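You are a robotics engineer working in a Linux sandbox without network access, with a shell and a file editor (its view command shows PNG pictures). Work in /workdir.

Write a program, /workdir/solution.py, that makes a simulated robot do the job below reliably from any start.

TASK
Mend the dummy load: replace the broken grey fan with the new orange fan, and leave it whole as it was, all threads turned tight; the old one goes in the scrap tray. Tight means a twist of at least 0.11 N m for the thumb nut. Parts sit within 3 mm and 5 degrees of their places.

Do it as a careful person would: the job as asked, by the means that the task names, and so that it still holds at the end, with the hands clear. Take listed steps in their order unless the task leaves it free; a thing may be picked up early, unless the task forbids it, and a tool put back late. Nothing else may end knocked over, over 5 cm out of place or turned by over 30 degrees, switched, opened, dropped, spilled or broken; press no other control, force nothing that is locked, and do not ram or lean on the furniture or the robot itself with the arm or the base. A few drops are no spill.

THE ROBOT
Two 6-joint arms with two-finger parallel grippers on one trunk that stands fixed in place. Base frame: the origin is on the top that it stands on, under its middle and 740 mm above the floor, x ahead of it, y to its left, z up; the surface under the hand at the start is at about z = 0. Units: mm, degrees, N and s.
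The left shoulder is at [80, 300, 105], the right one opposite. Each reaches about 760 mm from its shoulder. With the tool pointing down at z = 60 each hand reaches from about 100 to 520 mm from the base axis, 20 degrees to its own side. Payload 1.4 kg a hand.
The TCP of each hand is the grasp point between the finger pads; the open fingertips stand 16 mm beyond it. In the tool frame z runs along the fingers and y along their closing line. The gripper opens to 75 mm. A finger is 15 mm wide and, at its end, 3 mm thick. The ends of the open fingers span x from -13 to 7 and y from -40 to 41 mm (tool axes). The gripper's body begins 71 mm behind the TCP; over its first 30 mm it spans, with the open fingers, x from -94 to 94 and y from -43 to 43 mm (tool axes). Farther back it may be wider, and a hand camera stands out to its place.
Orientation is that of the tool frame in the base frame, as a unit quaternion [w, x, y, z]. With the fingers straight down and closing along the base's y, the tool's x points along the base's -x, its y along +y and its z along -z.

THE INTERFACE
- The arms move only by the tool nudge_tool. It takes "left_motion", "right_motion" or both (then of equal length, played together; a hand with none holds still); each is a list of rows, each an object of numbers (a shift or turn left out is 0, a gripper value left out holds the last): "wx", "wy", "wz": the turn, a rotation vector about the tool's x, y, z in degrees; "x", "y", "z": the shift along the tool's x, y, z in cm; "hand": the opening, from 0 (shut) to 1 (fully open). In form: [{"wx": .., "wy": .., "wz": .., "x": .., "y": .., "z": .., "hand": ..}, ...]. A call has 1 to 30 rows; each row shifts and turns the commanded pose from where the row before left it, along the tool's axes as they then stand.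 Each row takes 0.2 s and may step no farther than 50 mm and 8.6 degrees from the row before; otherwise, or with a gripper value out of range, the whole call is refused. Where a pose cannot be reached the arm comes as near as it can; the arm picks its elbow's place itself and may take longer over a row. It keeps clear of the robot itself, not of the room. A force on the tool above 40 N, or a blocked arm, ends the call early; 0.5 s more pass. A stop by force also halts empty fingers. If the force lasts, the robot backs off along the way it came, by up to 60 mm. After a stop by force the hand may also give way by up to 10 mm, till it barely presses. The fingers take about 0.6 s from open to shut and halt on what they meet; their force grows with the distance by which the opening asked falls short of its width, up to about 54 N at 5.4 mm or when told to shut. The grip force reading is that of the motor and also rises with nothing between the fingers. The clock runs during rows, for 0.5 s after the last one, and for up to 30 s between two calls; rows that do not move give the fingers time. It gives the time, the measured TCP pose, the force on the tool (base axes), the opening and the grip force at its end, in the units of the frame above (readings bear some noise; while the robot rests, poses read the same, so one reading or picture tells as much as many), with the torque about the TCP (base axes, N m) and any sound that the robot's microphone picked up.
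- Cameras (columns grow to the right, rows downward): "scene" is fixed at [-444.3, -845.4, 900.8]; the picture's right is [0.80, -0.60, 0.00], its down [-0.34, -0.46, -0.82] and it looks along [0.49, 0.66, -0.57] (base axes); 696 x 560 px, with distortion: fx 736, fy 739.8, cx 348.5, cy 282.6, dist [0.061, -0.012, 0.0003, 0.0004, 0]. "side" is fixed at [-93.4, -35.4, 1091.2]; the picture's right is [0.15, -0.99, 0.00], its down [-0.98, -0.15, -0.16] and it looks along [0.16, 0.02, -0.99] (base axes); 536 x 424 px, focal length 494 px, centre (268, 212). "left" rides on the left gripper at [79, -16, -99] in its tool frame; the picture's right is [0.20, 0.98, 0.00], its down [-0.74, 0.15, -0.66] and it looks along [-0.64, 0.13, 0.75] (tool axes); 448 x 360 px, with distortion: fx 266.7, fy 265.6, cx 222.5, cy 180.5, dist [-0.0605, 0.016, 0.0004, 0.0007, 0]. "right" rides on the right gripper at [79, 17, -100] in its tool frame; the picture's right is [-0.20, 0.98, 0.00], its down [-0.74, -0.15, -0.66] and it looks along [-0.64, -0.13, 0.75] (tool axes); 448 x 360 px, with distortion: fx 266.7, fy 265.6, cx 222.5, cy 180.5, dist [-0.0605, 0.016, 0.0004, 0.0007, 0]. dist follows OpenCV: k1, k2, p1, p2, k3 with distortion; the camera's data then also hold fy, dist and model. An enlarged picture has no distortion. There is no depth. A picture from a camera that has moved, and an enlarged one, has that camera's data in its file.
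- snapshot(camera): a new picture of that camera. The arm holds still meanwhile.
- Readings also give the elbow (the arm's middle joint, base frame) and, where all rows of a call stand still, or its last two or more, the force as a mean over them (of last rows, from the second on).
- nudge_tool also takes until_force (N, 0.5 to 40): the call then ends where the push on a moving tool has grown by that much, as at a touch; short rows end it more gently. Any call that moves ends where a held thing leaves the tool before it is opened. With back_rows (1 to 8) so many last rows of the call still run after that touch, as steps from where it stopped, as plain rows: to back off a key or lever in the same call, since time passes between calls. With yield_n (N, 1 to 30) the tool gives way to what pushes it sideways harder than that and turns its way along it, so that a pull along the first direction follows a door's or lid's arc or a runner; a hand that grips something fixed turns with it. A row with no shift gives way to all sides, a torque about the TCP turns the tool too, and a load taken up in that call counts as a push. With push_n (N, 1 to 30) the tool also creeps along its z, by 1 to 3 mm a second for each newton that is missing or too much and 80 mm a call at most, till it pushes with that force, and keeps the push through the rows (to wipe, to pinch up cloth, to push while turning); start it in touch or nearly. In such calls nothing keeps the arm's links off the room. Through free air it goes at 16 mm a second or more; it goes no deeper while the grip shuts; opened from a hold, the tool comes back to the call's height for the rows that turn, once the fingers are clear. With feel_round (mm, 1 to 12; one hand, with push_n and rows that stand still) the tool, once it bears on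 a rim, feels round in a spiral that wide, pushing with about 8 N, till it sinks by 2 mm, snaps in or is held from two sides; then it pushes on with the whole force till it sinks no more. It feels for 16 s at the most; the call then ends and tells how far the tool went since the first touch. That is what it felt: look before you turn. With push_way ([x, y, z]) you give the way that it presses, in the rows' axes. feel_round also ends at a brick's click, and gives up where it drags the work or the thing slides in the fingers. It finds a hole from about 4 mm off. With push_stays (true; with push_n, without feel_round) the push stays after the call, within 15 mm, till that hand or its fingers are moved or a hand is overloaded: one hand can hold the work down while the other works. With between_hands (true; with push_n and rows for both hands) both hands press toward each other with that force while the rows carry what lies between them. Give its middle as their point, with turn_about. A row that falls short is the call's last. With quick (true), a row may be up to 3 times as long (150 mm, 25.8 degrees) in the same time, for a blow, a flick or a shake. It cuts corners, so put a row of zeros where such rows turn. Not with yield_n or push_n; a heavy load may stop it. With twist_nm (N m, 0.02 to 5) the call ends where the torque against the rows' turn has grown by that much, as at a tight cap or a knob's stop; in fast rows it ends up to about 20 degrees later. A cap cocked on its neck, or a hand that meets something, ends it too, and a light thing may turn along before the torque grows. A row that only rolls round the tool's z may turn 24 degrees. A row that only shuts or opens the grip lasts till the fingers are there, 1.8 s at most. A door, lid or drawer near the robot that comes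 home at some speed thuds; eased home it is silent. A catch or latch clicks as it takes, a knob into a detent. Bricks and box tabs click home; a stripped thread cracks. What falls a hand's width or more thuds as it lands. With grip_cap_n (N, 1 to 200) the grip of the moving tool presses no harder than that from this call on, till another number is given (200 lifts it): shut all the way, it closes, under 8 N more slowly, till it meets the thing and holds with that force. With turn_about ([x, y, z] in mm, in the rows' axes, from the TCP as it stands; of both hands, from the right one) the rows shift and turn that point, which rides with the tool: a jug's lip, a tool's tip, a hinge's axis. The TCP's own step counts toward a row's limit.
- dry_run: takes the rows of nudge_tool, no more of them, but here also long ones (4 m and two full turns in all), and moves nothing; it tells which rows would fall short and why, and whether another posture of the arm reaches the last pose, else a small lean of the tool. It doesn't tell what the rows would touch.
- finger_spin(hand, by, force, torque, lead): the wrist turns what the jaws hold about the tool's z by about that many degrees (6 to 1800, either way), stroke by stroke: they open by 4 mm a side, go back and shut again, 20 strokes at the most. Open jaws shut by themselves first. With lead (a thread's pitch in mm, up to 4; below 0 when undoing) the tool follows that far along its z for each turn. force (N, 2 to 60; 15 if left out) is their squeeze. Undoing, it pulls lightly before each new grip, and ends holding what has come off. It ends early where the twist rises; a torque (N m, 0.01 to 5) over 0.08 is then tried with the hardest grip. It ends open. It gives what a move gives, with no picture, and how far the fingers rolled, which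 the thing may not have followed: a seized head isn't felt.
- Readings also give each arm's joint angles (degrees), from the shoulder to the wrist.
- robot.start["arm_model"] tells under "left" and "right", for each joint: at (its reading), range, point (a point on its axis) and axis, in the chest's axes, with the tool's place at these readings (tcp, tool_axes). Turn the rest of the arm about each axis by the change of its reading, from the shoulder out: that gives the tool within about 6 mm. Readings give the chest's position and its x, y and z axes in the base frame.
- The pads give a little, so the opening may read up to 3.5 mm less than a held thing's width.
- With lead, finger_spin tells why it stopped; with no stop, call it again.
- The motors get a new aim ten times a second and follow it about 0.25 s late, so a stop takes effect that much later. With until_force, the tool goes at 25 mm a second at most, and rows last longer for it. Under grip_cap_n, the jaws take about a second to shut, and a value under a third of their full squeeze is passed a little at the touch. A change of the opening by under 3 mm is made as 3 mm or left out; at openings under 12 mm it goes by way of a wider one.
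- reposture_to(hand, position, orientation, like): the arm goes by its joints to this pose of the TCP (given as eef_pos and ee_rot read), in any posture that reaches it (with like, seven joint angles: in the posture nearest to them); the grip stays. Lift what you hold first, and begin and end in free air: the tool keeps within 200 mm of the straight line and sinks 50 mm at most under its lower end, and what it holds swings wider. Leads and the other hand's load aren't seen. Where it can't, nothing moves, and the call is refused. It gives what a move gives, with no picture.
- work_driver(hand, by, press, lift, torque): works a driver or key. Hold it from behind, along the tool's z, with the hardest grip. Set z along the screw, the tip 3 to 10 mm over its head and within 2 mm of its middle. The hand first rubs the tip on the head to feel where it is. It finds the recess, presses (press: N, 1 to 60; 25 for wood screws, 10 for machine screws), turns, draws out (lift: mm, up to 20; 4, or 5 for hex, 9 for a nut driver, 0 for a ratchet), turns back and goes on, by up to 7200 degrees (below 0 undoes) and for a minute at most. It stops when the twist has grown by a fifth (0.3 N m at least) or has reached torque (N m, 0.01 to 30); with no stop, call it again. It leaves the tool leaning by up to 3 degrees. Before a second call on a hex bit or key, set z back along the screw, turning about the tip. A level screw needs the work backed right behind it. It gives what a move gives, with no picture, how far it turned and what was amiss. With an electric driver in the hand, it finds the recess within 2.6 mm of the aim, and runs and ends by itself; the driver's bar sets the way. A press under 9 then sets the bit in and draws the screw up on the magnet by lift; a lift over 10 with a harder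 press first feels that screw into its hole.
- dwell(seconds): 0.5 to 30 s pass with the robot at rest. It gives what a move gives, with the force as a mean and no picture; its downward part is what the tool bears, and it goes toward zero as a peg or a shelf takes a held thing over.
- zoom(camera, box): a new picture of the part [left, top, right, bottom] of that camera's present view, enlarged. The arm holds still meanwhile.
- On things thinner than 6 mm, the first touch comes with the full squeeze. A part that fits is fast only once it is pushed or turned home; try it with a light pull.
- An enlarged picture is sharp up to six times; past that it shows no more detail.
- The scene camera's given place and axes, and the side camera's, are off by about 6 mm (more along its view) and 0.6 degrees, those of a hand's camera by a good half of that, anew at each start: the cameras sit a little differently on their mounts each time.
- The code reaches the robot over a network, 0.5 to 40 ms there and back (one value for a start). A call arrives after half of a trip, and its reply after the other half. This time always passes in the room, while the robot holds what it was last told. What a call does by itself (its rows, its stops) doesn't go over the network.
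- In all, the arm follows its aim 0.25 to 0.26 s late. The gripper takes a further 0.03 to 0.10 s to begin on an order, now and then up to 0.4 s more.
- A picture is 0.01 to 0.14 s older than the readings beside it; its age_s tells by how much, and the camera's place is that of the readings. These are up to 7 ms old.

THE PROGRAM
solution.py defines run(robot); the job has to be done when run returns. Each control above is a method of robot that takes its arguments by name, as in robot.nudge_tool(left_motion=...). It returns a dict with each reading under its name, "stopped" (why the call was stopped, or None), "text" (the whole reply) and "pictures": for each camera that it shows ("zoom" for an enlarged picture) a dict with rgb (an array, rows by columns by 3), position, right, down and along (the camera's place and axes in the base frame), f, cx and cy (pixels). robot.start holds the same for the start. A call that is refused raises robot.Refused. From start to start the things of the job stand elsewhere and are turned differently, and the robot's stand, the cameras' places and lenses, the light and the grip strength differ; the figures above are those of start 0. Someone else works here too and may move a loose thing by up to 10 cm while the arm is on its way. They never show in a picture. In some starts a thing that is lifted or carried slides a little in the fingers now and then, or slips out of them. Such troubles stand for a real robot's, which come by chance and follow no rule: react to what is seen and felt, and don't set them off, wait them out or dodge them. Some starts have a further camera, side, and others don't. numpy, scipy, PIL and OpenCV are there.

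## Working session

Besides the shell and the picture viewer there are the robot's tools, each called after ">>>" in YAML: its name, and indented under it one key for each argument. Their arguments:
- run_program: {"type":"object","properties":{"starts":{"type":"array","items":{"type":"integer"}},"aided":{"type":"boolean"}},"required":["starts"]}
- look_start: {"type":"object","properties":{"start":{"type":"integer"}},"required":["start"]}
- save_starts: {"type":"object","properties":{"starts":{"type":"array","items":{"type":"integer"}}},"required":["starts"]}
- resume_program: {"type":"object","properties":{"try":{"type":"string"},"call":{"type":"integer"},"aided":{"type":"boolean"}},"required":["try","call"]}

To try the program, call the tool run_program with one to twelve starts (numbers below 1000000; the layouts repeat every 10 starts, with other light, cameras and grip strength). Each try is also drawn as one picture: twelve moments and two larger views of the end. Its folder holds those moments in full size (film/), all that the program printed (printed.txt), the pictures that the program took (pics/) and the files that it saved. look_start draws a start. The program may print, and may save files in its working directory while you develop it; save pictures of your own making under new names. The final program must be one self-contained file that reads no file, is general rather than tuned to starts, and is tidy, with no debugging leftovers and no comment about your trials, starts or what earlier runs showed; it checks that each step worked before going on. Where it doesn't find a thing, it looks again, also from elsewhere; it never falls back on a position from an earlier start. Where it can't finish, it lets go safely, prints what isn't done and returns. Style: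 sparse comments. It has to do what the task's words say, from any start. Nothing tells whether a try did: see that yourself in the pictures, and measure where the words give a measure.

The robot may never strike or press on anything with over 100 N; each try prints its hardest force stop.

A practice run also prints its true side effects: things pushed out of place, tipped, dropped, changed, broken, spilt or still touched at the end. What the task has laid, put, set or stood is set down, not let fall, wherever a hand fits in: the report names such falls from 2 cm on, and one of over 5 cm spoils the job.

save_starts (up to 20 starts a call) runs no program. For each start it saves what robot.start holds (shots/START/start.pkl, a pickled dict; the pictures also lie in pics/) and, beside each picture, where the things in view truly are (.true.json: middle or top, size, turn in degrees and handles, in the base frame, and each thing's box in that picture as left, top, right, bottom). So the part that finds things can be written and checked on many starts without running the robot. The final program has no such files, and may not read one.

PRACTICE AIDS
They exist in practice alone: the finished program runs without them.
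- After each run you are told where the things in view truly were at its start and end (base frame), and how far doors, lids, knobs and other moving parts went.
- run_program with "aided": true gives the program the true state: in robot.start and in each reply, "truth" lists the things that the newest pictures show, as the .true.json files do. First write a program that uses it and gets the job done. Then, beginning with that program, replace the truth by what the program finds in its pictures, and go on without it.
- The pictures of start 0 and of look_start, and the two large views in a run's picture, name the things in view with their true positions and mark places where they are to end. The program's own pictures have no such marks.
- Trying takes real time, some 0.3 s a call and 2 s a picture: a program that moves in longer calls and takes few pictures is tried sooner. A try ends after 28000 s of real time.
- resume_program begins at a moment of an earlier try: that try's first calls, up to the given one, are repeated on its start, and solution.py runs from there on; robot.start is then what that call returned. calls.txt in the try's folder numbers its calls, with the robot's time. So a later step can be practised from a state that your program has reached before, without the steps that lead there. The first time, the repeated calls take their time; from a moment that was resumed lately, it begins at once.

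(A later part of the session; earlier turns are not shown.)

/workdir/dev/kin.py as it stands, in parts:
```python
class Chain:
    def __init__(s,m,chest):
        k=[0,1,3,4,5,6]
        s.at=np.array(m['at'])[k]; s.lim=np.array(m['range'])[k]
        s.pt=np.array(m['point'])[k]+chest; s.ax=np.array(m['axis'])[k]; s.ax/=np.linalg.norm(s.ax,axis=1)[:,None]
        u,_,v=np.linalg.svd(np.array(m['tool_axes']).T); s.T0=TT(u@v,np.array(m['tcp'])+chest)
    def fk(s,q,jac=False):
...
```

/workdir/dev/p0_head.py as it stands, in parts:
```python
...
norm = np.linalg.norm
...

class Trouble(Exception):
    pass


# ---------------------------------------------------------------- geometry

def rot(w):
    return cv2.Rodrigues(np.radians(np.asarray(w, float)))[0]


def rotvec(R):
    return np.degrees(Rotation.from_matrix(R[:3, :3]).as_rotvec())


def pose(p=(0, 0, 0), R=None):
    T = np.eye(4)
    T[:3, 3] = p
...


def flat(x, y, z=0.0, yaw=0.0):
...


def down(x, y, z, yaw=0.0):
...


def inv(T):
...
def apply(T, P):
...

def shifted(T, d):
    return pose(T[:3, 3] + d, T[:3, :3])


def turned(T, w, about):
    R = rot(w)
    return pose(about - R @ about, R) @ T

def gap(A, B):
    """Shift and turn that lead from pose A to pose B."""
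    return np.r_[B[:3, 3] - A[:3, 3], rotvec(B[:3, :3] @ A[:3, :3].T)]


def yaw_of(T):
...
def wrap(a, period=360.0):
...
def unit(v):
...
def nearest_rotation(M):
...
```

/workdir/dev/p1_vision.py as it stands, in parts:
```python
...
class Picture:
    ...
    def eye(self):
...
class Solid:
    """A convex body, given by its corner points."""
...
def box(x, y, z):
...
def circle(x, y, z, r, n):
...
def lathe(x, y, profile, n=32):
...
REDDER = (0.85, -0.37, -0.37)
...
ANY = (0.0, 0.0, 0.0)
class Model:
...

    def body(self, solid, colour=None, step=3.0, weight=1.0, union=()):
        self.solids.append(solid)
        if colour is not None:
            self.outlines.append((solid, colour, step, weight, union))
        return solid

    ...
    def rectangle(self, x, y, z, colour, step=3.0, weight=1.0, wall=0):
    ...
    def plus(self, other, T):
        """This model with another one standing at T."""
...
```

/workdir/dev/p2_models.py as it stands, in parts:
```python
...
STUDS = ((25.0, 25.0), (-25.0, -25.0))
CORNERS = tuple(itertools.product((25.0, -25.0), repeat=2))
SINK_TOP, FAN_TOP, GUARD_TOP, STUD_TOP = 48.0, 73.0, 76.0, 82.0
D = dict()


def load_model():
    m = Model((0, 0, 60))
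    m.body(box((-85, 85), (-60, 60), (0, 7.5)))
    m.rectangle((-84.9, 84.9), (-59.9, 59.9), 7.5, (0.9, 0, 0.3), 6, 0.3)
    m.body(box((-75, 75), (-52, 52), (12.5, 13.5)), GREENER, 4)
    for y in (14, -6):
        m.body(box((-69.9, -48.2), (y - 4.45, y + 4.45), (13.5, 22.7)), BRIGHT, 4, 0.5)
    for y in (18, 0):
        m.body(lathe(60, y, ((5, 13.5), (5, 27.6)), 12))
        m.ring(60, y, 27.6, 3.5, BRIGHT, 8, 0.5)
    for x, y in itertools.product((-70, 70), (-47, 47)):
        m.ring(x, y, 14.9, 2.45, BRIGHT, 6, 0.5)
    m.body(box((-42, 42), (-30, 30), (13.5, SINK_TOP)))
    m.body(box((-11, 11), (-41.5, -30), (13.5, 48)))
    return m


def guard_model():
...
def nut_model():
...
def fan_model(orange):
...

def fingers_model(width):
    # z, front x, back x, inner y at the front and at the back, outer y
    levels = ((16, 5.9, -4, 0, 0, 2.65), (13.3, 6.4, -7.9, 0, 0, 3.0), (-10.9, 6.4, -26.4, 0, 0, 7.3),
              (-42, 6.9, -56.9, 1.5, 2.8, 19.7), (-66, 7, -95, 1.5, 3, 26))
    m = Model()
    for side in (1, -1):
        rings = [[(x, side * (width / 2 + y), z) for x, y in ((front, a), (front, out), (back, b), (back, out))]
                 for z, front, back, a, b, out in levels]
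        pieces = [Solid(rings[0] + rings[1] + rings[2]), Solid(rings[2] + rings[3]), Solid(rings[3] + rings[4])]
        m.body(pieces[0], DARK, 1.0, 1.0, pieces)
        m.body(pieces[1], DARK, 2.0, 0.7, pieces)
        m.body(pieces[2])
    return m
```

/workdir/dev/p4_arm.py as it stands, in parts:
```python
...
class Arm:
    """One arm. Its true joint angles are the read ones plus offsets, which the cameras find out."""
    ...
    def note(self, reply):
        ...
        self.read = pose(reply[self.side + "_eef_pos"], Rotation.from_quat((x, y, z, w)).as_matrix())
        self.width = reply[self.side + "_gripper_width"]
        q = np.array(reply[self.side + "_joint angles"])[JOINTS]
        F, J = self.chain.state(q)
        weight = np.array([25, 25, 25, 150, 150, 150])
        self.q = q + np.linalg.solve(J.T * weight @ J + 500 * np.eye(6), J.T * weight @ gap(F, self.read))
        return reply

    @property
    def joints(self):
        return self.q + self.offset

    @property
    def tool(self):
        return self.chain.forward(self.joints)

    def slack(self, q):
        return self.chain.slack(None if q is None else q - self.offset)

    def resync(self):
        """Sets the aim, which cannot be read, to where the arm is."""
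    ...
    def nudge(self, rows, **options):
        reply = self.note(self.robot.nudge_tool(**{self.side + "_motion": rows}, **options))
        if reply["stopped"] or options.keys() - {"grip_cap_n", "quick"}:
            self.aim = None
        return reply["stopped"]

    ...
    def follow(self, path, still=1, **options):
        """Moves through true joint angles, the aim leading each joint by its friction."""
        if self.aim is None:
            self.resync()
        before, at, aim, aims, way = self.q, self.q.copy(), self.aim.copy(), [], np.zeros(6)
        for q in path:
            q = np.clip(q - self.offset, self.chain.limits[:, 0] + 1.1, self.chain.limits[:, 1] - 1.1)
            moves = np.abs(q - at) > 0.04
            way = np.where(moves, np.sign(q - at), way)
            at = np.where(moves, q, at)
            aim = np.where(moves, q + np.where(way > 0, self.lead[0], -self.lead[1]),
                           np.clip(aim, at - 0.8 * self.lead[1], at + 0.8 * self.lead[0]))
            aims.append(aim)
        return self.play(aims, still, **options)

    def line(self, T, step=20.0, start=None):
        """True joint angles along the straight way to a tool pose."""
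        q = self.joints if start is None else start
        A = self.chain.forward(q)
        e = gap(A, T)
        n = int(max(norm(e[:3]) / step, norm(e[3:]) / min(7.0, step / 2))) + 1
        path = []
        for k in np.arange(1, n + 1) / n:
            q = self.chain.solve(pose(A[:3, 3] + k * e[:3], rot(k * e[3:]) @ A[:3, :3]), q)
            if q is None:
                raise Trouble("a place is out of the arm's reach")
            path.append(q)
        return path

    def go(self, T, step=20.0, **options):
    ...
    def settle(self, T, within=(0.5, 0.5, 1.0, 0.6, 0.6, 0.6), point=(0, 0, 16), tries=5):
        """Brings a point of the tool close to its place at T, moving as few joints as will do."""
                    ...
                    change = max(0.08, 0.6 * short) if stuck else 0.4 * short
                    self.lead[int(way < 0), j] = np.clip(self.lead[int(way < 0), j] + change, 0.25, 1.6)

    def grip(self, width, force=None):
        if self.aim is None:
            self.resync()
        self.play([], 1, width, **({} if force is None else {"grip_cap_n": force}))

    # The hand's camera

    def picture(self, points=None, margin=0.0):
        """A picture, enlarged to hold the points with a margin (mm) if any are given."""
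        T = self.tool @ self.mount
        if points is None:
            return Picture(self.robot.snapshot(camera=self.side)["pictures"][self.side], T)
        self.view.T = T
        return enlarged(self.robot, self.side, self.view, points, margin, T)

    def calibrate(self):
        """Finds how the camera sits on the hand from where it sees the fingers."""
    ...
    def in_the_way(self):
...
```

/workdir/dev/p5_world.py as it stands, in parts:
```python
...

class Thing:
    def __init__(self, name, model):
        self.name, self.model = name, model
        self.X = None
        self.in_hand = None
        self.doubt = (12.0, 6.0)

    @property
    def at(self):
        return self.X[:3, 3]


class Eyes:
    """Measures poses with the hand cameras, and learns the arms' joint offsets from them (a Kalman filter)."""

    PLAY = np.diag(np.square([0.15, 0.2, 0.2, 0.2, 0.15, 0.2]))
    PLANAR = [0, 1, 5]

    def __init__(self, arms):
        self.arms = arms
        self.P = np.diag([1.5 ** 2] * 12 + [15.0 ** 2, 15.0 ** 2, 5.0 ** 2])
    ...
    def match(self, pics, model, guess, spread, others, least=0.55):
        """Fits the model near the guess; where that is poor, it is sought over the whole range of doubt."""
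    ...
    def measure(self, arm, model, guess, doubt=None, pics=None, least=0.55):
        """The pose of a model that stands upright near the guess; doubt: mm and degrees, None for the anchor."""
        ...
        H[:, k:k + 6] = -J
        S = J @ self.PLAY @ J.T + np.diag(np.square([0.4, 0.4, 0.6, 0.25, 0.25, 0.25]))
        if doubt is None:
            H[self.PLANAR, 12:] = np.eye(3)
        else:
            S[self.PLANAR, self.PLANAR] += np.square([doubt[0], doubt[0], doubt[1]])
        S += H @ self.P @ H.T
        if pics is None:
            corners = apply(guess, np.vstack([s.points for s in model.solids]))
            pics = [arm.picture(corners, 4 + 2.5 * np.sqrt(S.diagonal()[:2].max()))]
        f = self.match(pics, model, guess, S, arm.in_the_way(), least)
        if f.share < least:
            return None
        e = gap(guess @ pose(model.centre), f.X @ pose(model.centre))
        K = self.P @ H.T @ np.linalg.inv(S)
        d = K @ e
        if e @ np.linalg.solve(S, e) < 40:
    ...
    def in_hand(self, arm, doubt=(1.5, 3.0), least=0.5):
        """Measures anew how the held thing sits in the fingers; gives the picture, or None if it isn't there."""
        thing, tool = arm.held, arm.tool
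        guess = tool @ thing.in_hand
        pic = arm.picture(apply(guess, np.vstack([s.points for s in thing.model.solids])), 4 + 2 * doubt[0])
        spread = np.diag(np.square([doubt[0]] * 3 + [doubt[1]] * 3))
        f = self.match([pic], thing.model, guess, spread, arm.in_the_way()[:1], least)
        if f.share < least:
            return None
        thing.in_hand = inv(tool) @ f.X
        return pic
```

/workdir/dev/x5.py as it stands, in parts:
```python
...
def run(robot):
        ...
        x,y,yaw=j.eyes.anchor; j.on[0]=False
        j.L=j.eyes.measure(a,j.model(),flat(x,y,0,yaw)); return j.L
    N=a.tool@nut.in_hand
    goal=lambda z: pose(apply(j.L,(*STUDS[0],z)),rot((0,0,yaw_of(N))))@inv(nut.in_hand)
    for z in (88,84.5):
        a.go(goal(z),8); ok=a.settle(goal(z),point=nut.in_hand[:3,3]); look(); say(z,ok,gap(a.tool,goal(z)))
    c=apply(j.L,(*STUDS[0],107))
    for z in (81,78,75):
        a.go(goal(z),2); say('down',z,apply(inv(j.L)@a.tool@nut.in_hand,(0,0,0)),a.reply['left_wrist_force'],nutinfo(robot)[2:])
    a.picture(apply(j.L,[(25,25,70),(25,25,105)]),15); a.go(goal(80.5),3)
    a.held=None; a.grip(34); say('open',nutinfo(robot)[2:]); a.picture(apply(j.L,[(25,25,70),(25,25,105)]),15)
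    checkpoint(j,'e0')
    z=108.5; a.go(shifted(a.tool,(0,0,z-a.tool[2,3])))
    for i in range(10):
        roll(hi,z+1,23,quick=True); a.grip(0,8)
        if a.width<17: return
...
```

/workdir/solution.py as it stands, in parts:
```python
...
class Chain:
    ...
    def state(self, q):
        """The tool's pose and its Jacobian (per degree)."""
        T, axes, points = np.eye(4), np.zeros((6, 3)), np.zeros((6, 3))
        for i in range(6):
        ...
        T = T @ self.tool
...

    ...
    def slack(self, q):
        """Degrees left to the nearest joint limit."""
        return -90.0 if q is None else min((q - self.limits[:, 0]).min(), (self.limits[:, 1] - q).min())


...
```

View /workdir/v/a.jpg

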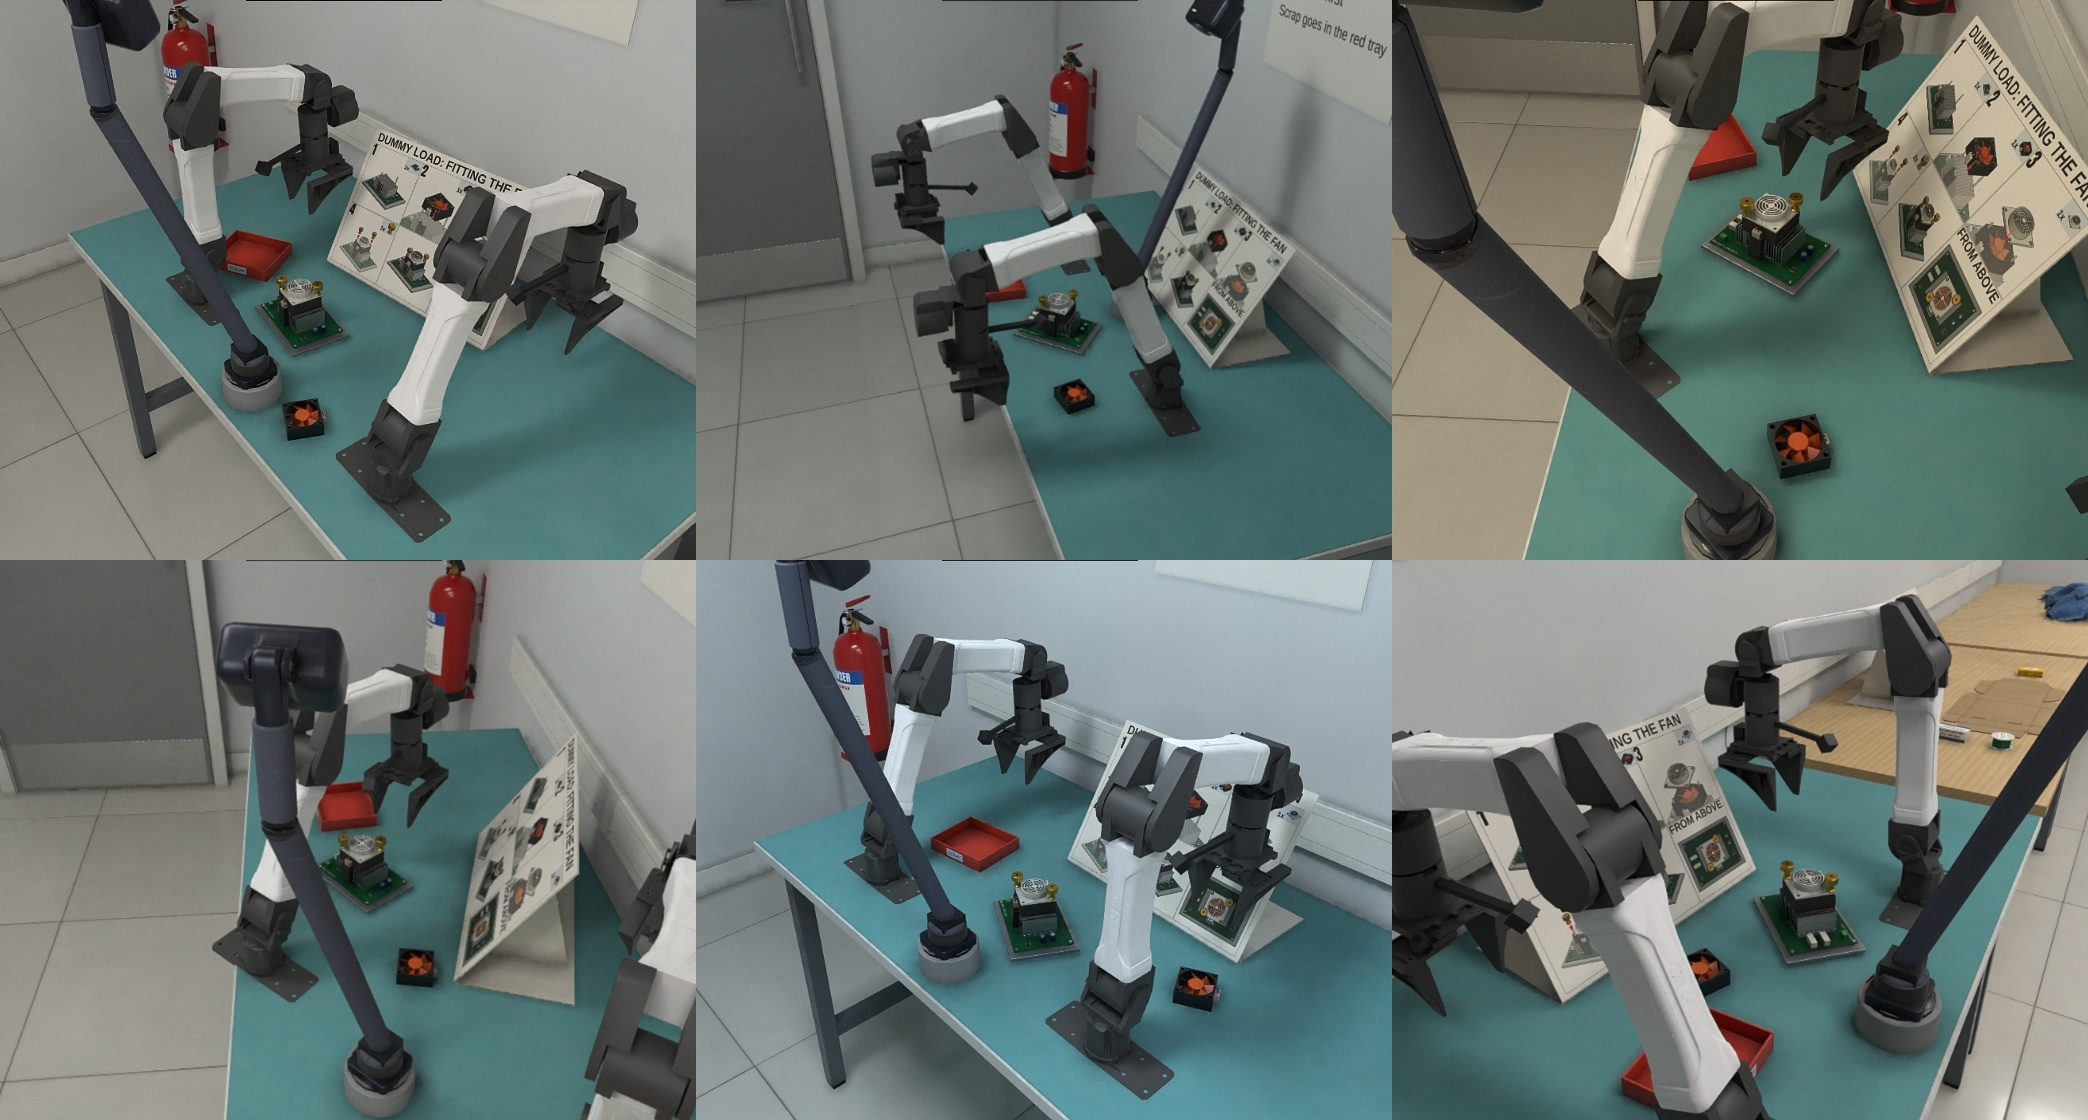

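```bash
cd /workdir; python3 - <<'E'
s=open('dev/p0_head.py').read()
s=s.replace('''class Trouble(Exception):
    pass
''','''class Trouble(Exception):
    pass


class Lost(Trouble):
    def __init__(self, thing):
        super().__init__(f"the {thing.name} is not where it was")
        self.thing = thing
''')
s=s.replace('''Rotation.from_matrix(R[:3, :3])''','''Rotation.from_matrix(R[..., :3, :3])''')
s=s.replace('''def shifted(T, d):
    return pose(T[:3, 3] + d, T[:3, :3])
''','''def shifted(T, d):
    return pose(d) @ T


def raised(T, z):
    return shifted(T, (0, 0, z))
''')
s=s.replace('''    return np.r_[B[:3, 3] - A[:3, 3], rotvec(B[:3, :3] @ A[:3, :3].T)]''','''    return np.concatenate([B[..., :3, 3] - A[..., :3, 3], rotvec(B[..., :3, :3] @ A[..., :3, :3].swapaxes(-1, -2))], -1)''')
open('dev/p0_head.py','w').write(s)

s=open('dev/p2_models.py').read()
s=s.replace("D = dict()\n","")
s=s.replace('''    m.body(box((-11, 11), (-41.5, -30), (13.5, 48)))
''','''    m.body(box((-11, 11), (-41.5, -30), (13.5, 48)))
    for x, y in STUDS:
        m.body(lathe(x, y, ((2, SINK_TOP), (2, STUD_TOP)), 8))
''')
s=s.replace('''def fingers_model''','''def tray_model():
    m = Model((0, 0, 14))
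    m.outlines.append((box((-70, 70), (-60, 60), (0, 28)), REDDER, 4, 1.0, ()))
    m.body(box((-70, 70), (-60, 60), (0, TRAY_FLOOR)))
    for sign in (1, -1):
        m.body(box((66 * sign, 70 * sign), (-60, 60), (0, 28)))
        m.body(box((-70, 70), (56 * sign, 60 * sign), (0, 28)))
    m.rectangle((-66, 66), (-56, 56), 28, ANY, 6, 0.5)
    return m


def leaflet_model():
    m = Model((0, 0, 100))
    m.body(Solid([(x, y, z) for x in (-210, 210) for y, z in ((-97, 0), (97, 0), (0, 265))]))
    return m


def mast_model():
    m = Model((0, 0, 200))
    m.body(lathe(0, 0, ((48, 0), (48, 90)), 12))
    m.body(Solid(np.vstack([circle(0, 0, 90, 35, 12), circle(-60, 0, 600, 60, 12)])))
    return m


def fingers_model''')
s=s.replace("SINK_TOP, FAN_TOP, GUARD_TOP, STUD_TOP = 48.0, 73.0, 76.0, 82.0\n","SINK_TOP, FAN_TOP, GUARD_TOP, STUD_TOP = 48.0, 73.0, 76.0, 82.0\nTHREAD, PITCH = 4.3, 0.7\nTRAY_FLOOR = 4.0\n")
open('dev/p2_models.py','w').write(s)

s=open('dev/p1_vision.py').read()
s=s.replace('''    def body(self, solid,''','''    @property
    def points(self):
        return np.vstack([s.points for s in self.solids])

    def body(self, solid,''')
open('dev/p1_vision.py','w').write(s)

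s=open('dev/p5_world.py').read()
i=s.index('class Thing'); k=s.index('class Eyes')
s=s[:i]+s[k:]
s=s.replace("np.vstack([s.points for s in model.solids])","model.points").replace("np.vstack([s.points for s in thing.model.solids])","thing.model.points")
open('dev/p5_world.py','w').write(s)

s=open('dev/p4_arm.py').read()
s=s.replace('''        return self.chain.slack(None if q is None else q - self.offset)''','''        return self.chain.slack(q - self.offset)''')
s=s.replace('''        if reply["stopped"] or options.keys() - {"grip_cap_n", "quick"}:
            self.aim = None
        return reply["stopped"]''','''        stopped = reply["stopped"]
        if stopped or "push_n" in options:
            self.aim = None
        if self.held and (self.width < self.held.width - 6 or "left the tool" in (stopped or "")):
            raise Lost(self.release())
        return stopped

    def release(self):
        thing, self.held = self.held, None
        thing.X, thing.in_hand = self.tool @ thing.in_hand, None
        return thing''')
s=s.replace("            if q is None:\n                raise Trouble","            if np.isnan(q[0]):\n                raise Trouble")
s=s.replace('''        before, at, aim, aims, way = self.q, self.q.copy(), self.aim.copy(), [], np.zeros(6)''','''        at, aim, aims, way = self.q.copy(), self.aim.copy(), [], np.zeros(6)''')
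s=s.replace('''    # The hand's camera
''','''    def balls(self, Q, width, held=None):
        """Balls (x, y, z, radius) that cover the arm, the hand and what it holds, for each row of joint angles."""
        blade = [(x, y, z, r) for xs, y, z, r in (((-4, 4), 1.5, 13.5, 2.5), ((-10, -3, 3), 2, 7, 3.5),
                                                  ((-16, -7, 2), 3, -2, 4.5), ((-24, -12, 0), 4, -13, 6),
                                                  ((-36, -19, -2), 7, -28, 9), ((-55, -30, -6), 11, -48, 14))
                 for x in xs]
        hand = [(x, side * (width / 2 + y), z, r) for side in (1, -1) for x, y, z, r in blade]
        hand += [(x, y, -88, 18) for x in (-77, -44, -10) for y in (-30, 0, 30)]
        hand += [(-44, 0, z, 40) for z in (-125, -175, -225)] + [(*self.mount[:3, 3] + (5, 0, -8), 20), (35, 0, -125, 18)]
        if held:
            hand += [(*p, 0) for p in apply(held.in_hand, held.lattice)]
        hand = np.array(hand)
        T, _, joints = self.chain.links(Q)
        P = hand[:, :3] @ T[:, :3, :3].swapaxes(1, 2) + T[:, None, :3, 3]
        links = [joints[:, i] + k * (joints[:, i + 1] - joints[:, i]) for i in (1, 2, 3) for k in (0.25, 0.5, 0.75, 1)]
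        radii = np.r_[hand[:, 3], np.full(len(links), 45.0)]
        return np.concatenate([P, np.stack(links, 1)], 1), radii

    # The hand's camera
''')
open('dev/p4_arm.py','w').write(s)
E
cat > dev/p3_chain.py <<'E'


# ---------------------------------------------------------------- arms

JOINTS = [0, 1, 3, 4, 5, 6]


class Chain:
    """An arm's kinematics. Joint angles and poses may come in stacks."""

    def __init__(self, model, chest):
        self.at = np.array(model["at"])[JOINTS]
        self.limits = np.array(model["range"])[JOINTS]
        self.points = np.array(model["point"])[JOINTS] + chest
        self.axes = unit(np.array(model["axis"])[JOINTS])
        self.skews = np.cross(np.eye(3), self.axes[:, None])
        self.tool = pose(np.array(model["tcp"]) + chest, nearest_rotation(np.array(model["tool_axes"]).T))
        self.base = self.points[0, :2]

    def links(self, q):
        """The tool's pose, and the joints' axes and points."""
        angles = np.radians(q - self.at)[..., None, None]
        turns = np.eye(3) + np.sin(angles) * self.skews + (1 - np.cos(angles)) * (self.skews @ self.skews)
        T, axes, points = np.tile(np.eye(4), np.shape(q)[:-1] + (1, 1)), [], []
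        for i in range(6):
            axes.append(T[..., :3, :3] @ self.axes[i])
            points.append(T[..., :3, :3] @ self.points[i] + T[..., :3, 3])
            T[..., :3, :3] = T[..., :3, :3] @ turns[..., i, :, :]
            T[..., :3, 3] = points[i] - T[..., :3, :3] @ self.points[i]
        return T @ self.tool, np.stack(axes, -2), np.stack(points, -2)

    def state(self, q):
        """The tool's pose and its Jacobian (per degree)."""
        T, axes, points = self.links(q)
        shifts = np.radians(np.cross(axes, T[..., None, :3, 3] - points))
        return T, np.concatenate([shifts, axes], -1).swapaxes(-1, -2)

    def forward(self, q):
        return self.links(q)[0]

    def bearing(self, p):
        return np.degrees(np.arctan2(p[..., 1] - self.base[1], p[..., 0] - self.base[0]))

    def solve(self, T, q=None):
        """Joint angles for the pose, whatever the limits; NaN if the arm is too short."""
        if q is None:
            bearing = self.bearing(T[..., :3, 3])
            roll = wrap(np.degrees(np.arctan2(-T[..., 0, 1], T[..., 1, 1])) - bearing)
            q = np.stack(np.broadcast_arrays(bearing * self.axes[0, 2], 15, 90, 75, 90, roll * self.axes[5, 2]), -1)
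        q = np.nan_to_num(np.array(q, float), nan=45)
        for _ in range(14):
            F, J = self.state(q)
            e = gap(F, T)
            solved = np.abs(e).max(-1, keepdims=True) < 0.005
            if solved.all():
                break
            Jt = J.swapaxes(-1, -2)
            d = np.linalg.solve(Jt @ J + 1e-4 * np.eye(6), Jt @ e[..., None])[..., 0]
            q += d * 25 / np.maximum(np.abs(d).max(-1, keepdims=True), 25)
        return np.where(solved, q, np.nan)

    def slack(self, q):
        """Degrees left to the nearest joint limit."""
        return np.nan_to_num(np.minimum(q - self.limits[:, 0], self.limits[:, 1] - q).min(-1), nan=-90)
E
cat > dev/p6_room.py <<'E'


# ---------------------------------------------------------------- the room

VAGUE, KNOWN = (14.0, 6.0), (2.5, 1.5)


class Thing:
    """X: its pose as last seen. seat: its pose on the load, while it is there. home: where it belongs there."""

    def __init__(self, name, model, width=0.0, grasps=(), home=None):
        self.name, self.model, self.width, self.home = name, model, width, home
        self.grasps = np.array(grasps)
        self.X = self.seat = self.in_hand = None
        self.doubt = VAGUE
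        low, high = model.points.min(0), model.points.max(0)
        self.lattice = np.array(list(itertools.product(*np.linspace(low, high, 4).T)))
        self.radius = norm(model.points[:, :2], axis=1).max()
        self.opening = min(width + 15, 75)


class Room:
    """Knows what stands where, and how much room that leaves an arm."""

    def __init__(self, arms):
        self.arms = arms
        around = lambda z, step, back=0: [flat(0, 0, 0, a) @ down(back, 0, z) for a in range(0, 360, step)]
        self.load = Thing("load", load_model())
        self.nuts = [Thing("thumb nut", nut_model(), 20, around(21, 15), flat(*s, GUARD_TOP)) for s in STUDS]
        self.guard = Thing("guard", guard_model(), 46, around(21, 15), flat(0, 0, FAN_TOP))
        self.old = Thing("grey fan", fan_model(False), 60, around(21, 180, -3), flat(0, 0, SINK_TOP))
        self.new = Thing("orange fan", fan_model(True), 60, around(21, 180, -3), flat(0, 0, SINK_TOP))
        for fan in (self.old, self.new):
            fan.grasps = flat(0, 0, 0, 90) @ fan.grasps
        self.tray = Thing("tray", tray_model())
        self.leaflet = Thing("leaflet", leaflet_model())
        self.mast = Thing("mast", mast_model())
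        self.mast.X, self.mast.doubt = np.eye(4), KNOWN
        self.parts = [*self.nuts, self.guard, self.old, self.new]
        self.things = [self.load, *self.parts, self.tray, self.leaflet, self.mast]
        for thing in (*self.nuts, self.guard, self.old):
            thing.seat = thing.home
        self.table = None

    def where(self, thing):
        return thing.X if thing.seat is None else self.load.X @ thing.seat

    def standing(self, but=()):
        return [t for t in self.things if t not in but and t.in_hand is None and self.where(t) is not None]

    def assembly(self, but=None):
        """The model of the load with what is on it."""
        model = self.load.model
        for thing in self.parts:
            if thing.seat is not None and thing is not but:
                model = model.plus(thing.model, thing.seat)
        return model

    def distance(self, P, but=(), far=100.0):
        """How far points are from the standing things, less the doubt about these; far at the most."""
        result = np.full(P.shape[:-1], far)
        for thing in self.standing(but):
            local = apply(inv(self.where(thing)), P)
            near = np.all((local > thing.lattice[0] - far) & (local < thing.lattice[-1] + far), -1)
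            doubt = (thing if thing.seat is None else self.load).doubt[0] - KNOWN[0]
            for s in thing.model.solids if near.any() else ():
                d = (local[near] @ s.planes[:, :3].T + s.planes[:, 3]).max(1)
                result[near] = np.minimum(result[near], d - doubt)
        return result

    def clearance(self, arm, Q, width, held=None, but=(), other_arm=False):
        P, radii = arm.balls(Q, width, held)
        room = (np.minimum(self.distance(P, but, 75.0), P[..., 2]) - radii).min(1)
        for other in self.arms if other_arm else ():
            if other is not arm:
                O, sizes = other.balls(other.joints[None], other.width, other.held)
                big = sizes > 10
                apart = norm(P[:, :, None] - O[0, big], axis=-1) - radii[:, None] - sizes[big]
                room = np.minimum(room, apart.min((1, 2)) - 20)
        return room

    def merit(self, arm, tools, thing, rise):
        """How well the arm can take or leave the thing at each of the tool poses; -inf where it cannot."""
        flattened = tools.reshape(-1, 4, 4)
        merit = np.full(len(flattened), -np.inf)
        Q = arm.chain.solve(flattened)
        ok = np.flatnonzero(arm.slack(Q) > 3)
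        if len(ok):
            above = arm.chain.solve(raised(flattened[ok], rise), Q[ok])
            slack = np.minimum(arm.slack(Q[ok]), arm.slack(above))
            ok, above, slack = ok[slack > 3], above[slack > 3], slack[slack > 3]
        if len(ok):
            room = np.minimum(self.clearance(arm, Q[ok], thing.opening, but=[thing]),
                              self.clearance(arm, above, thing.opening, but=[thing]))
            P, radii = arm.balls(Q[ok], thing.opening)
            wide = (self.distance(P[:, radii > 8], [thing]) - radii[radii > 8]).min(1)
            value = np.minimum(slack, 15) / 15 + np.minimum(room, 5) / 5 + np.minimum(wide, 30) / 30
            merit[ok] = np.where(room > 0.5, value - np.abs(Q[ok, 5]) / 300, -np.inf)
        return merit.reshape(tools.shape[:-2])

    def free_spots(self, thing):
        """Points on the table with room for the thing and the fingers."""
        grid = np.stack(np.meshgrid(np.arange(-100, 600, 20.0), np.arange(-700, 701, 20.0), [10.0]), -1).reshape(-1, 3)
        free = (grid[:, :2] @ self.table[:, :2].T + self.table[:, 2]).max(1) < -thing.radius - 45
        for arm in self.arms:
            free &= norm(grid[:, :2] - arm.chain.base, axis=1) > 125 + thing.radius
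        grid = grid[free]
        return grid[self.distance(grid, [thing]) > thing.radius + 40, :2]

    def route(self, arm, T, width):
        """Joint angles that lead to the pose, round or over what is in the way."""
        start, goal, A = arm.joints, arm.chain.solve(T), arm.tool
        if arm.slack(goal) < 1:
            raise Trouble("a place is out of the arm's reach")

        def via(T, height, reach):
            out = T[:2, 3] - arm.chain.base
            return shifted(T, (*out * (min(reach / norm(out), 1) - 1), max(height - T[2, 3], 0)))

        short = norm(gap(A, T)[:2]) < 40
        best, least = None, np.inf
        for height in (0, 90, 115, 140, 160) if arm.held or short else (140, 160):
            for reach in (999, 300, 230, 170):
                vias = arm.chain.solve(np.array([via(A, height, 999), via(A, height, reach),
                                                 via(T, height, reach), via(T, height, 999)]))
                path = [start]
                for q in [*vias[arm.slack(vias) > 2], goal]:
                    span = np.abs((q - path[-1]) / (4.5, 4, 4, 6, 6, 7)).max()
                    if span > 0.1:
                        path += [*np.linspace(path[-1], q, int(span) + 2)[1:], q]
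                path = np.array(path + [goal])
                room = self.clearance(arm, path, max(width, arm.width), arm.held, other_arm=True)
                tools = arm.chain.forward(path)
                steps = norm(gap(tools[:-1], tools[1:]), axis=1)
                cost = steps @ (1 + np.maximum(25 - room[1:], 0) ** 2 / 40 + bool(arm.held) * tools[1:, 2, 3] / 100)
                if room.min() > min(2, room[0] - 1, room[-1] - 1) and cost < least:
                    best, least = path[1:], cost
        if best is None:
            raise Trouble("the arm finds no free way")
        return best
E
cat > dev/p8_job.py <<'E'


# ---------------------------------------------------------------- the job

def turns(x, y, z, step=30):
    return np.array([flat(x, y, z, a) for a in range(0, 360, step)])


def heading(T):
    """The yaw of a tool that points down."""
    return np.degrees(np.arctan2(-T[0, 1], T[1, 1]))


class Job:
    def __init__(self, robot):
        self.robot = robot
        self.arms = [Arm(robot, side) for side in ("left", "right")]
        self.room = Room(self.arms)
        self.eyes = Eyes(self.arms)
        self.main = None

    # Looking

    def look(self, arm, thing):
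        """Measures a thing that stands about where it was last seen."""
        room = self.room
        if thing is room.load or thing.seat is not None:
            x, y, yaw = self.eyes.anchor
            host, X = room.load, self.eyes.measure(arm, room.assembly(), flat(x, y, 0, yaw))
        else:
            floor = TRAY_FLOOR if self.in_tray(thing) else 0
            guess = flat(*thing.X[:2, 3], floor, yaw_of(thing.X))
            host, X = thing, self.eyes.measure(arm, thing.model, guess, thing.doubt)
        if X is None:
            raise Lost(host)
        host.X, host.doubt = X, KNOWN
        return room.where(thing)

    def in_tray(self, thing):
        tray = self.room.tray
        return thing is not tray and np.all(np.abs(apply(inv(tray.X), thing.X[:3, 3])[:2]) < (60, 50))

    def look_in_hand(self, arm):
        if not (self.eyes.in_hand(arm) or self.eyes.in_hand(arm, (5, 8))):
            raise Trouble(f"the {arm.held.name} cannot be made out in the fingers")

    def look_on_load(self, arm, thing):
        """Measures how a part sits on the load: shift and turn from where it belongs."""
        room = self.room
        rest = room.assembly(thing)
        seat, thing.seat, thing.X = thing.seat, None, None
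        try:
            L = self.look(arm, room.load)
        finally:
            thing.seat = seat
        guess = L @ seat
        pic = arm.picture(apply(guess, thing.model.points), 8)
        spread = np.diag(np.square([0.3, 0.3, 3, 0.7, 0.7, 1.5]))
        f = self.eyes.match([pic], thing.model, guess, spread, arm.in_the_way() + [(rest, L)], 0.5)
        if f.share < 0.5:
            thing.seat, thing.X = None, guess
            raise Lost(thing)
        thing.seat = inv(L) @ f.X
        return gap(thing.home, thing.seat)

    # Moving

    def travel(self, arm, T, width=None):
        if not arm.calibrated:
            self.wake(arm)
        other = self.arms[1 - self.arms.index(arm)]
        if norm(other.tool[:2, 3] - T[:2, 3]) < 330 or abs(other.tool[1, 3]) < 200:
            self.rest(other)
        if arm.follow(self.room.route(arm, T, width or arm.width), width=width):
            raise Trouble("the arm met something on its way")

    def wake(self, arm):
        if arm.tool[2, 3] < 140:
            arm.go(raised(arm.tool, 145 - arm.tool[2, 3]))
        if arm.calibrate() < 0.6:
            print(f"The {arm.side} fingers are hard to make out.")

    def rest(self, arm):
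        """Takes the hand out of the way, high and on its own side."""
        outward = np.sign(arm.chain.base[1])
        poses = np.array([down(*arm.chain.base + r * np.array([np.cos(b), np.sin(b)]), 160, np.degrees(b))
                          for b in outward * np.radians([25, 10, 40, 0]) for r in (190, 240)])
        T = poses[np.argmax(self.room.clearance(arm, arm.chain.solve(poses), 75) - np.arange(len(poses)))]
        if norm(gap(arm.tool, T)[:3]) > 20:
            arm.follow(self.room.route(arm, T, arm.width))

    def slide(self, arm, T, step=10.0):
        if arm.go(T, step):
            raise Trouble("the hand met something")

    def bear_down(self, arm, T):
        """Lowers the tool to about T until what it holds rests on something."""
        for depth in (3, 6, 10, 14):
            self.slide(arm, raised(T, -depth), 4)
            if arm.tool[2, 3] > T[2, 3] - depth + 1.8:
                return
        raise Trouble("there is nothing to set it on")

    # Taking and putting

    def rise(self, X):
        """How far a thing at X is lifted before it is carried off."""
        return STUD_TOP + 12 - X[2, 3] if X[2, 3] > 40 else 40.0

    def plan(self, thing, goals):
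        """An arm and a grasp that serve both where the thing is and at one of the goals, or None."""
        room, X = self.room, self.room.where(thing)
        best, most = None, -np.inf
        for arm in self.arms:
            merit = room.merit(arm, X @ thing.grasps, thing, max(self.rise(X), 35))
            ok = np.isfinite(merit)
            if ok.any():
                there = room.merit(arm, goals[:, None] @ thing.grasps[ok], thing, self.rise(goals[0]))
                merit = merit[ok] + there.max(0) + (arm is self.main)
                if merit.max() > most:
                    best, most = (arm, thing.grasps[ok][merit.argmax()]), merit.max()
        return best

    def relay(self, thing, goals):
        """Poses on the table where the thing can be put so that a new grasp takes it to one of the goals."""
        room, X = self.room, self.room.where(thing)
        first = [np.isfinite(room.merit(a, X @ thing.grasps, thing, max(self.rise(X), 35))) for a in self.arms]
        second = [np.isfinite(room.merit(a, goals[:, None] @ thing.grasps, thing, self.rise(goals[0]))).any(0)
                  for a in self.arms]
        spots = room.free_spots(thing)
        far = sum(np.min([norm(spots - a.chain.base, axis=1) for a, ok in zip(self.arms, oks) if ok.any()]
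                         + [np.full(len(spots), 999)], 0).clip(300) ** 2 for oks in (first, second))
        best, most = None, -np.inf
        for x, y in spots[np.argsort(far / 300 + norm(spots - X[:2, 3], axis=1) / 5)[:12]]:
            poses = turns(x, y, 0)
            there = [room.merit(a, poses[:, None] @ thing.grasps, thing, 40) for a in self.arms]
            leave, take = (np.max([np.where(ok, m, -np.inf).max(1) for m, ok in zip(there, oks)], 0)
                           for oks in (first, second))
            merit = leave + take
            if merit.max() > most + 0.3:
                best, most = poses[merit > merit.max() - 0.3], merit.max()
        if best is None:
            raise Trouble(f"no hand can bring the {thing.name} to its place")
        return best

    def parking(self, thing):
        room, base = self.room, self.main.chain.base
        spots = room.free_spots(thing)
        cost = norm(spots - room.load.X[:2, 3], axis=1) + 1.5 * np.abs(norm(spots - base, axis=1) - 240).clip(50)
        cost -= 2 * room.distance(np.c_[spots, np.full(len(spots), 10)], [thing]).clip(0, thing.radius + 70)
        for x, y in spots[np.argsort(cost)[:30]]:
            poses = turns(x, y, 0)
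            if np.mean(room.merit(self.main, poses @ thing.grasps[0], thing, 40) > 2) > 0.3:
                return poses
        raise Trouble(f"there is no room to put the {thing.name} down")

    def take(self, arm, thing, grasp):
        room = self.room
        X = room.where(thing)
        self.travel(arm, raised(X @ grasp, max(self.rise(X), 35)), thing.opening)
        if norm(gap(X, self.look(arm, thing)) / (12, 12, 12, 20, 20, 10)) > 1:
            return
        for height in (24, 0):
            T = raised(room.where(thing) @ grasp, height)
            self.slide(arm, T)
            for _ in range(3):
                T = raised(self.look(arm, thing) @ grasp, height)
                if norm(gap(arm.tool, T) / (1.5, 1.5, 2, 2, 2, 1.5)) < 1:
                    break
                arm.settle(T, (0.8, 0.8, 1.0, 1, 1, 0.8), tries=2)
                if height:
                    break
        X, tool = room.where(thing), arm.tool
        arm.grip(0, 40)
        if not -4.5 < arm.width - thing.width < 2:
            arm.grip(thing.opening)
            raise Lost(thing)
        arm.held, thing.in_hand = thing, inv(tool) @ X
        thing.in_hand[1, 3] = 0
        seat, thing.seat = thing.seat, None
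        T = raised(tool, self.rise(X))
        self.slide(arm, T, 6)
        if arm.tool[2, 3] < T[2, 3] - 4:
            say('STUCK', gap(T, arm.tool), arm.reply[arm.side + '_wrist_force'])
            raise SystemExit
        self.look_in_hand(arm)

    def best_goal(self, arm, goals):
        thing = arm.held
        tools = goals @ inv(thing.in_hand)
        merit = self.room.merit(arm, tools, thing, self.rise(goals[0]))
        if np.isinf(merit.max()):
            raise Trouble(f"the {thing.name} cannot be put there as it is held")
        return goals[merit.argmax()]

    def let_go(self, arm):
        arm.resync()
        thing = arm.release()
        arm.grip(thing.opening)
        return thing

    def set_down(self, arm, goals, tray=None):
        thing = arm.held
        goal = self.best_goal(arm, goals)
        self.travel(arm, raised(goal @ inv(thing.in_hand), self.rise(goal)))
        self.look_in_hand(arm)
        if tray:
            before = tray.X
            goal = self.look(arm, tray) @ inv(before) @ goal
        T = goal @ inv(thing.in_hand)
        self.slide(arm, raised(T, 8))
        self.bear_down(arm, T)
        self.let_go(arm)
        self.slide(arm, raised(arm.tool, 35), 12)
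        thing.doubt = KNOWN
        self.look(arm, thing)

    def holder(self, thing):
        return next((arm for arm in self.arms if arm.held is thing), None)

    def bring(self, thing, goals):
        """Gets the thing into a hand that can put it at one of the goals(), regrasping on the table if need be."""
        for _ in range(6):
            if self.holder(thing):
                return self.holder(thing)
            plan = self.plan(thing, goals())
            if plan:
                self.take(plan[0], thing, plan[1])
            else:
                between = self.relay(thing, goals())
                arm, grasp = self.plan(thing, between)
                self.take(arm, thing, grasp)
                if arm.held:
                    self.set_down(arm, between)
        raise Trouble(f"the {thing.name} could not be taken")

    def park(self, thing):
        goals = self.parking(thing)
        self.set_down(self.bring(thing, lambda: goals), goals)

    def scrap(self, thing):
        tray = self.room.tray
        goals = lambda: tray.X @ turns(0, 0, TRAY_FLOOR)
        arm = self.bring(thing, goals)
        self.set_down(arm, goals(), tray)
        if not self.in_tray(thing):
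            raise Trouble(f"the {thing.name} is not in the tray")

    # The studs

    def mount(self, thing):
        room = self.room
        places = thing.home @ (turns(0, 0, 0, 15) if thing in room.nuts else np.eye(4)[None])
        arm = self.bring(thing, lambda: room.load.X @ places)
        place = inv(room.load.X) @ self.best_goal(arm, room.load.X @ places)
        entry = STUD_TOP - place[2, 3]
        at = lambda height: room.load.X @ raised(place, height) @ inv(thing.in_hand)
        off = lambda: gap(place, inv(self.look(arm, room.load)) @ arm.tool @ thing.in_hand)
        self.travel(arm, at(entry + 14))
        self.look_in_hand(arm)
        say('hover', off())
        self.slide(arm, at(entry + 5))
        for attempt in range(5):
            say('at 5', off())
            for _ in range(4):
                arm.settle(at(entry + 2.5), point=thing.in_hand[:3, 3], tries=3)
                e = off()
                say('aligned', e)
                if norm(e[:2]) < 0.7 and abs(e[5]) < 0.8:
                    break
            self.slide(arm, at(entry - 4), 2)
            self.look_in_hand(arm)
            e = off()
            say('lowered', e, entry, arm.reply[arm.side + '_wrist_force'])
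            if e[2] < entry - 1.0:
                break
            self.slide(arm, at(entry + 4))
        else:
            raise Trouble(f"the {thing.name} does not go onto the studs")
        if thing not in room.nuts:
            self.slide(arm, at(-3), 5)
            self.look_in_hand(arm)
            say('down', off(), arm.reply[arm.side + '_wrist_force'])
        if thing is room.new:
            for force in (8, 15, 25):
                arm.nudge([{"x": 0.0}] * 10, push_n=force)
                self.look_in_hand(arm)
                e = off()
                say('pushed', force, e, arm.reply[arm.side + '_wrist_force'])
                if e[2] < 0.7:
                    break
        self.let_go(arm)
        thing.seat = inv(room.load.X) @ thing.X
        thing.seat = raised(place, thing.seat[2, 3] - place[2, 3])
        self.slide(arm, raised(arm.tool, 12 if thing in room.nuts else 25), 8)
        say('mounted', self.look_on_load(arm, thing))

    def over(self, nut, yaw, lift=0.0):
        """The tool's pose for turning the nut."""
        return self.room.load.X @ down(*nut.home[:2, 3], GUARD_TOP + 31.5 + lift, yaw)

    def roll_range(self, arm, nut):
        """The least and the greatest yaw, in the load's frame, between which the hand can roll on the nut."""
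        room = self.room
        middle = arm.chain.bearing(room.where(nut)[:3, 3]) - yaw_of(room.load.X)
        yaws = middle + np.arange(-128, 129, 4)
        Q = arm.chain.solve(np.array([self.over(nut, yaw) for yaw in yaws]))
        ok = arm.slack(Q) > 3
        ok[ok] = room.clearance(arm, Q[ok], nut.opening, but=[room.load, *room.nuts, room.guard]) > 10
        runs = [list(run) for good, run in itertools.groupby(range(len(ok)), ok.__getitem__) if good]
        run = max(runs, key=len, default=[0])
        return yaws[run[0]], yaws[run[-1]]

    def roll(self, arm, nut, start, end, lift=0.0, step=22.0, **options):
        yaws = np.linspace(start, end, int(abs(end - start) / step) + 2)[1:]
        path = arm.chain.solve(np.array([self.over(nut, yaw, lift) for yaw in yaws]))
        return arm.follow(path, **options, **({"quick": True} if step > 8 else {}))

    def reach_nut(self, nut):
        """Brings the open fingers round the nut's head; gives the range to roll in and the present yaw."""
        arm = self.main
        yaw = np.mean(self.roll_range(arm, nut))
        if norm(gap(arm.tool, self.over(nut, yaw))[:2]) > 5 or arm.tool[2, 3] > 125:
            self.travel(arm, self.over(nut, yaw, 28), nut.opening)
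            self.look(arm, nut)
            self.slide(arm, self.over(nut, yaw, 17))
            self.look(arm, nut)
        else:
            yaw += wrap(heading(arm.tool) - yaw_of(self.room.load.X) - yaw)
        self.slide(arm, self.over(nut, yaw))
        return (*self.roll_range(arm, nut), yaw)

    def unscrew(self, nut):
        arm = self.main
        low, high, yaw = self.reach_nut(nut)
        for stroke in range(40):
            self.roll(arm, nut, yaw, low, 0.5)
            if stroke % 3 == 0 or nut.seat[2, 3] > GUARD_TOP + THREAD - 1:
                e = self.look_on_load(arm, nut); say('nut', stroke, e, gap(arm.tool, self.over(nut, low)))
            off = nut.seat[2, 3] > GUARD_TOP + THREAD - 0.45
            arm.grip(0, 25 if stroke else 45)
            self.roll(arm, nut, low, high, 0.5)
            arm.grip(nut.opening)
            yaw = high
            nut.seat = raised(nut.home, min(nut.seat[2, 3] - GUARD_TOP + PITCH * (high - low) / 360, THREAD))
            if off:
                return
        raise Trouble("a thumb nut does not come off")

    def twist(self, arm):
        """The twist that the fingers put on the nut, less the wrist's own friction."""
        readings = [arm.reply] + [arm.note(self.robot.dwell(seconds=0.5)) for _ in range(2)]
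        return np.mean([r[arm.side + "_moment"][2] for r in readings]) - 0.06

    def screw(self, nut):
        arm = self.main
        low, high, yaw = self.reach_nut(nut)
        for stroke in range(40):
            self.roll(arm, nut, yaw, high, 0.5)
            if stroke % 3 == 0 or nut.seat[2, 3] < GUARD_TOP + 1:
                e = self.look_on_load(arm, nut); say('nut', stroke, e, gap(arm.tool, self.over(nut, high)))
            if nut.seat[2, 3] < GUARD_TOP + 0.45:
                break
            arm.grip(0, 10)
            self.roll(arm, nut, high, low, -1.5)
            arm.grip(nut.opening)
            yaw = low
            nut.seat = raised(nut.home, max(nut.seat[2, 3] - GUARD_TOP - PITCH * (high - low) / 360, 0))
        for stroke in range(4):
            arm.grip(0, 200)
            stopped = self.roll(arm, nut, high, low + 40, 0, 6, twist_nm=0.12)
            yaw = low + (heading(arm.tool) - yaw_of(self.room.load.X) - low + 60) % 360 - 60
            twist = 0
            while stopped and twist < 0.2 and yaw > low + 4:
                self.roll(arm, nut, yaw, yaw - 4, 0, 3)
                yaw -= 4
                twist = self.twist(arm); say('twist', yaw - low, twist, (arm.aim - arm.q)[5])
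            arm.resync()
            arm.grip(nut.opening)
            if twist >= 0.2:
                say('tight', self.look_on_load(arm, nut))
                self.slide(arm, raised(arm.tool, 25), 12)
                return
            self.roll(arm, nut, yaw, high, 0.5)
        raise Trouble("a thumb nut does not get tight")

    def choose_main(self):
        spans = [min(np.ptp(self.roll_range(arm, nut)) for nut in self.room.nuts)
                 - norm(self.room.load.X[:2, 3] - arm.chain.base) / 5 for arm in self.arms]
        self.main = self.arms[int(np.argmax(spans))]

    def steps(self):
        room = self.room
        steps = []
        for nut in room.nuts:
            steps += [(self.unscrew, nut), (self.park, nut)]
        steps += [(self.park, room.guard), (self.scrap, room.old), (self.mount, room.new), (self.mount, room.guard)]
        for nut in room.nuts:
            steps += [(self.mount, nut), (self.screw, nut)]
        return steps
E
cat > dev/t.py <<'E'
def say(*a): print(*a)
class R: pass
def fake(n):
    r=R(); r.start=pickle.load(open(f'/workdir/shots/{n}/start.pkl','rb'))
    truth=sum((json.load(open(f)) for f in glob.glob(f'/workdir/shots/{n}/pics/*.true.json')),[]) if 0 else None
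    return r
r=fake(0); print(json.load(open('/workdir/shots/0/pics/000_side.true.json')))
E
dev/mk dev/t.py | cut -c1-900
```

```text
{'time_s': 0.0, 'things': [{'name': 'dummy load', 'centre': [172.0, 105.0, 41.0], 'size': [170.0, 120.0, 82.0], 'yaw': -97.0, 'tilt': 0, 'foot_top_z': [0.0, 82.0], 'box': [175, 134, 263, 204]}, {'name': 'new orange fan', 'centre': [28.0, -119.0, 13.0], 'size': [60.0, 67.0, 25.0], 'yaw': 65.0, 'tilt': 0, 'foot_top_z': [0.0, 25.0], 'box': [289, 229, 328, 268]}, {'name': 'white fan guard', 'centre': [172.0, 105.0, 81.0], 'size': [60.0, 60.0, 15.0], 'yaw': -97.0, 'tilt': 0, 'foot_top_z': [73.0, 88.0], 'box': [201, 143, 233, 178]}, {'name': 'thumb nut', 'centre': [151.0, 133.0, 88.0], 'size': [21.0, 21.0, 24.0], 'yaw': -97.0, 'tilt': 0, 'foot_top_z': [76.0, 100.0], 'box': [195, 161, 205, 171]}, {'name': 'thumb nut', 'centre': [194.0, 77.0, 88.0], 'size': [21.0, 21.0, 24.0], 'yaw': -97.0, 'tilt': 0, 'foot_top_z': [76.0, 100.0], 'box': [226, 145, 236, 155]}, {'name': 'broken grey fan', 'centre'
```

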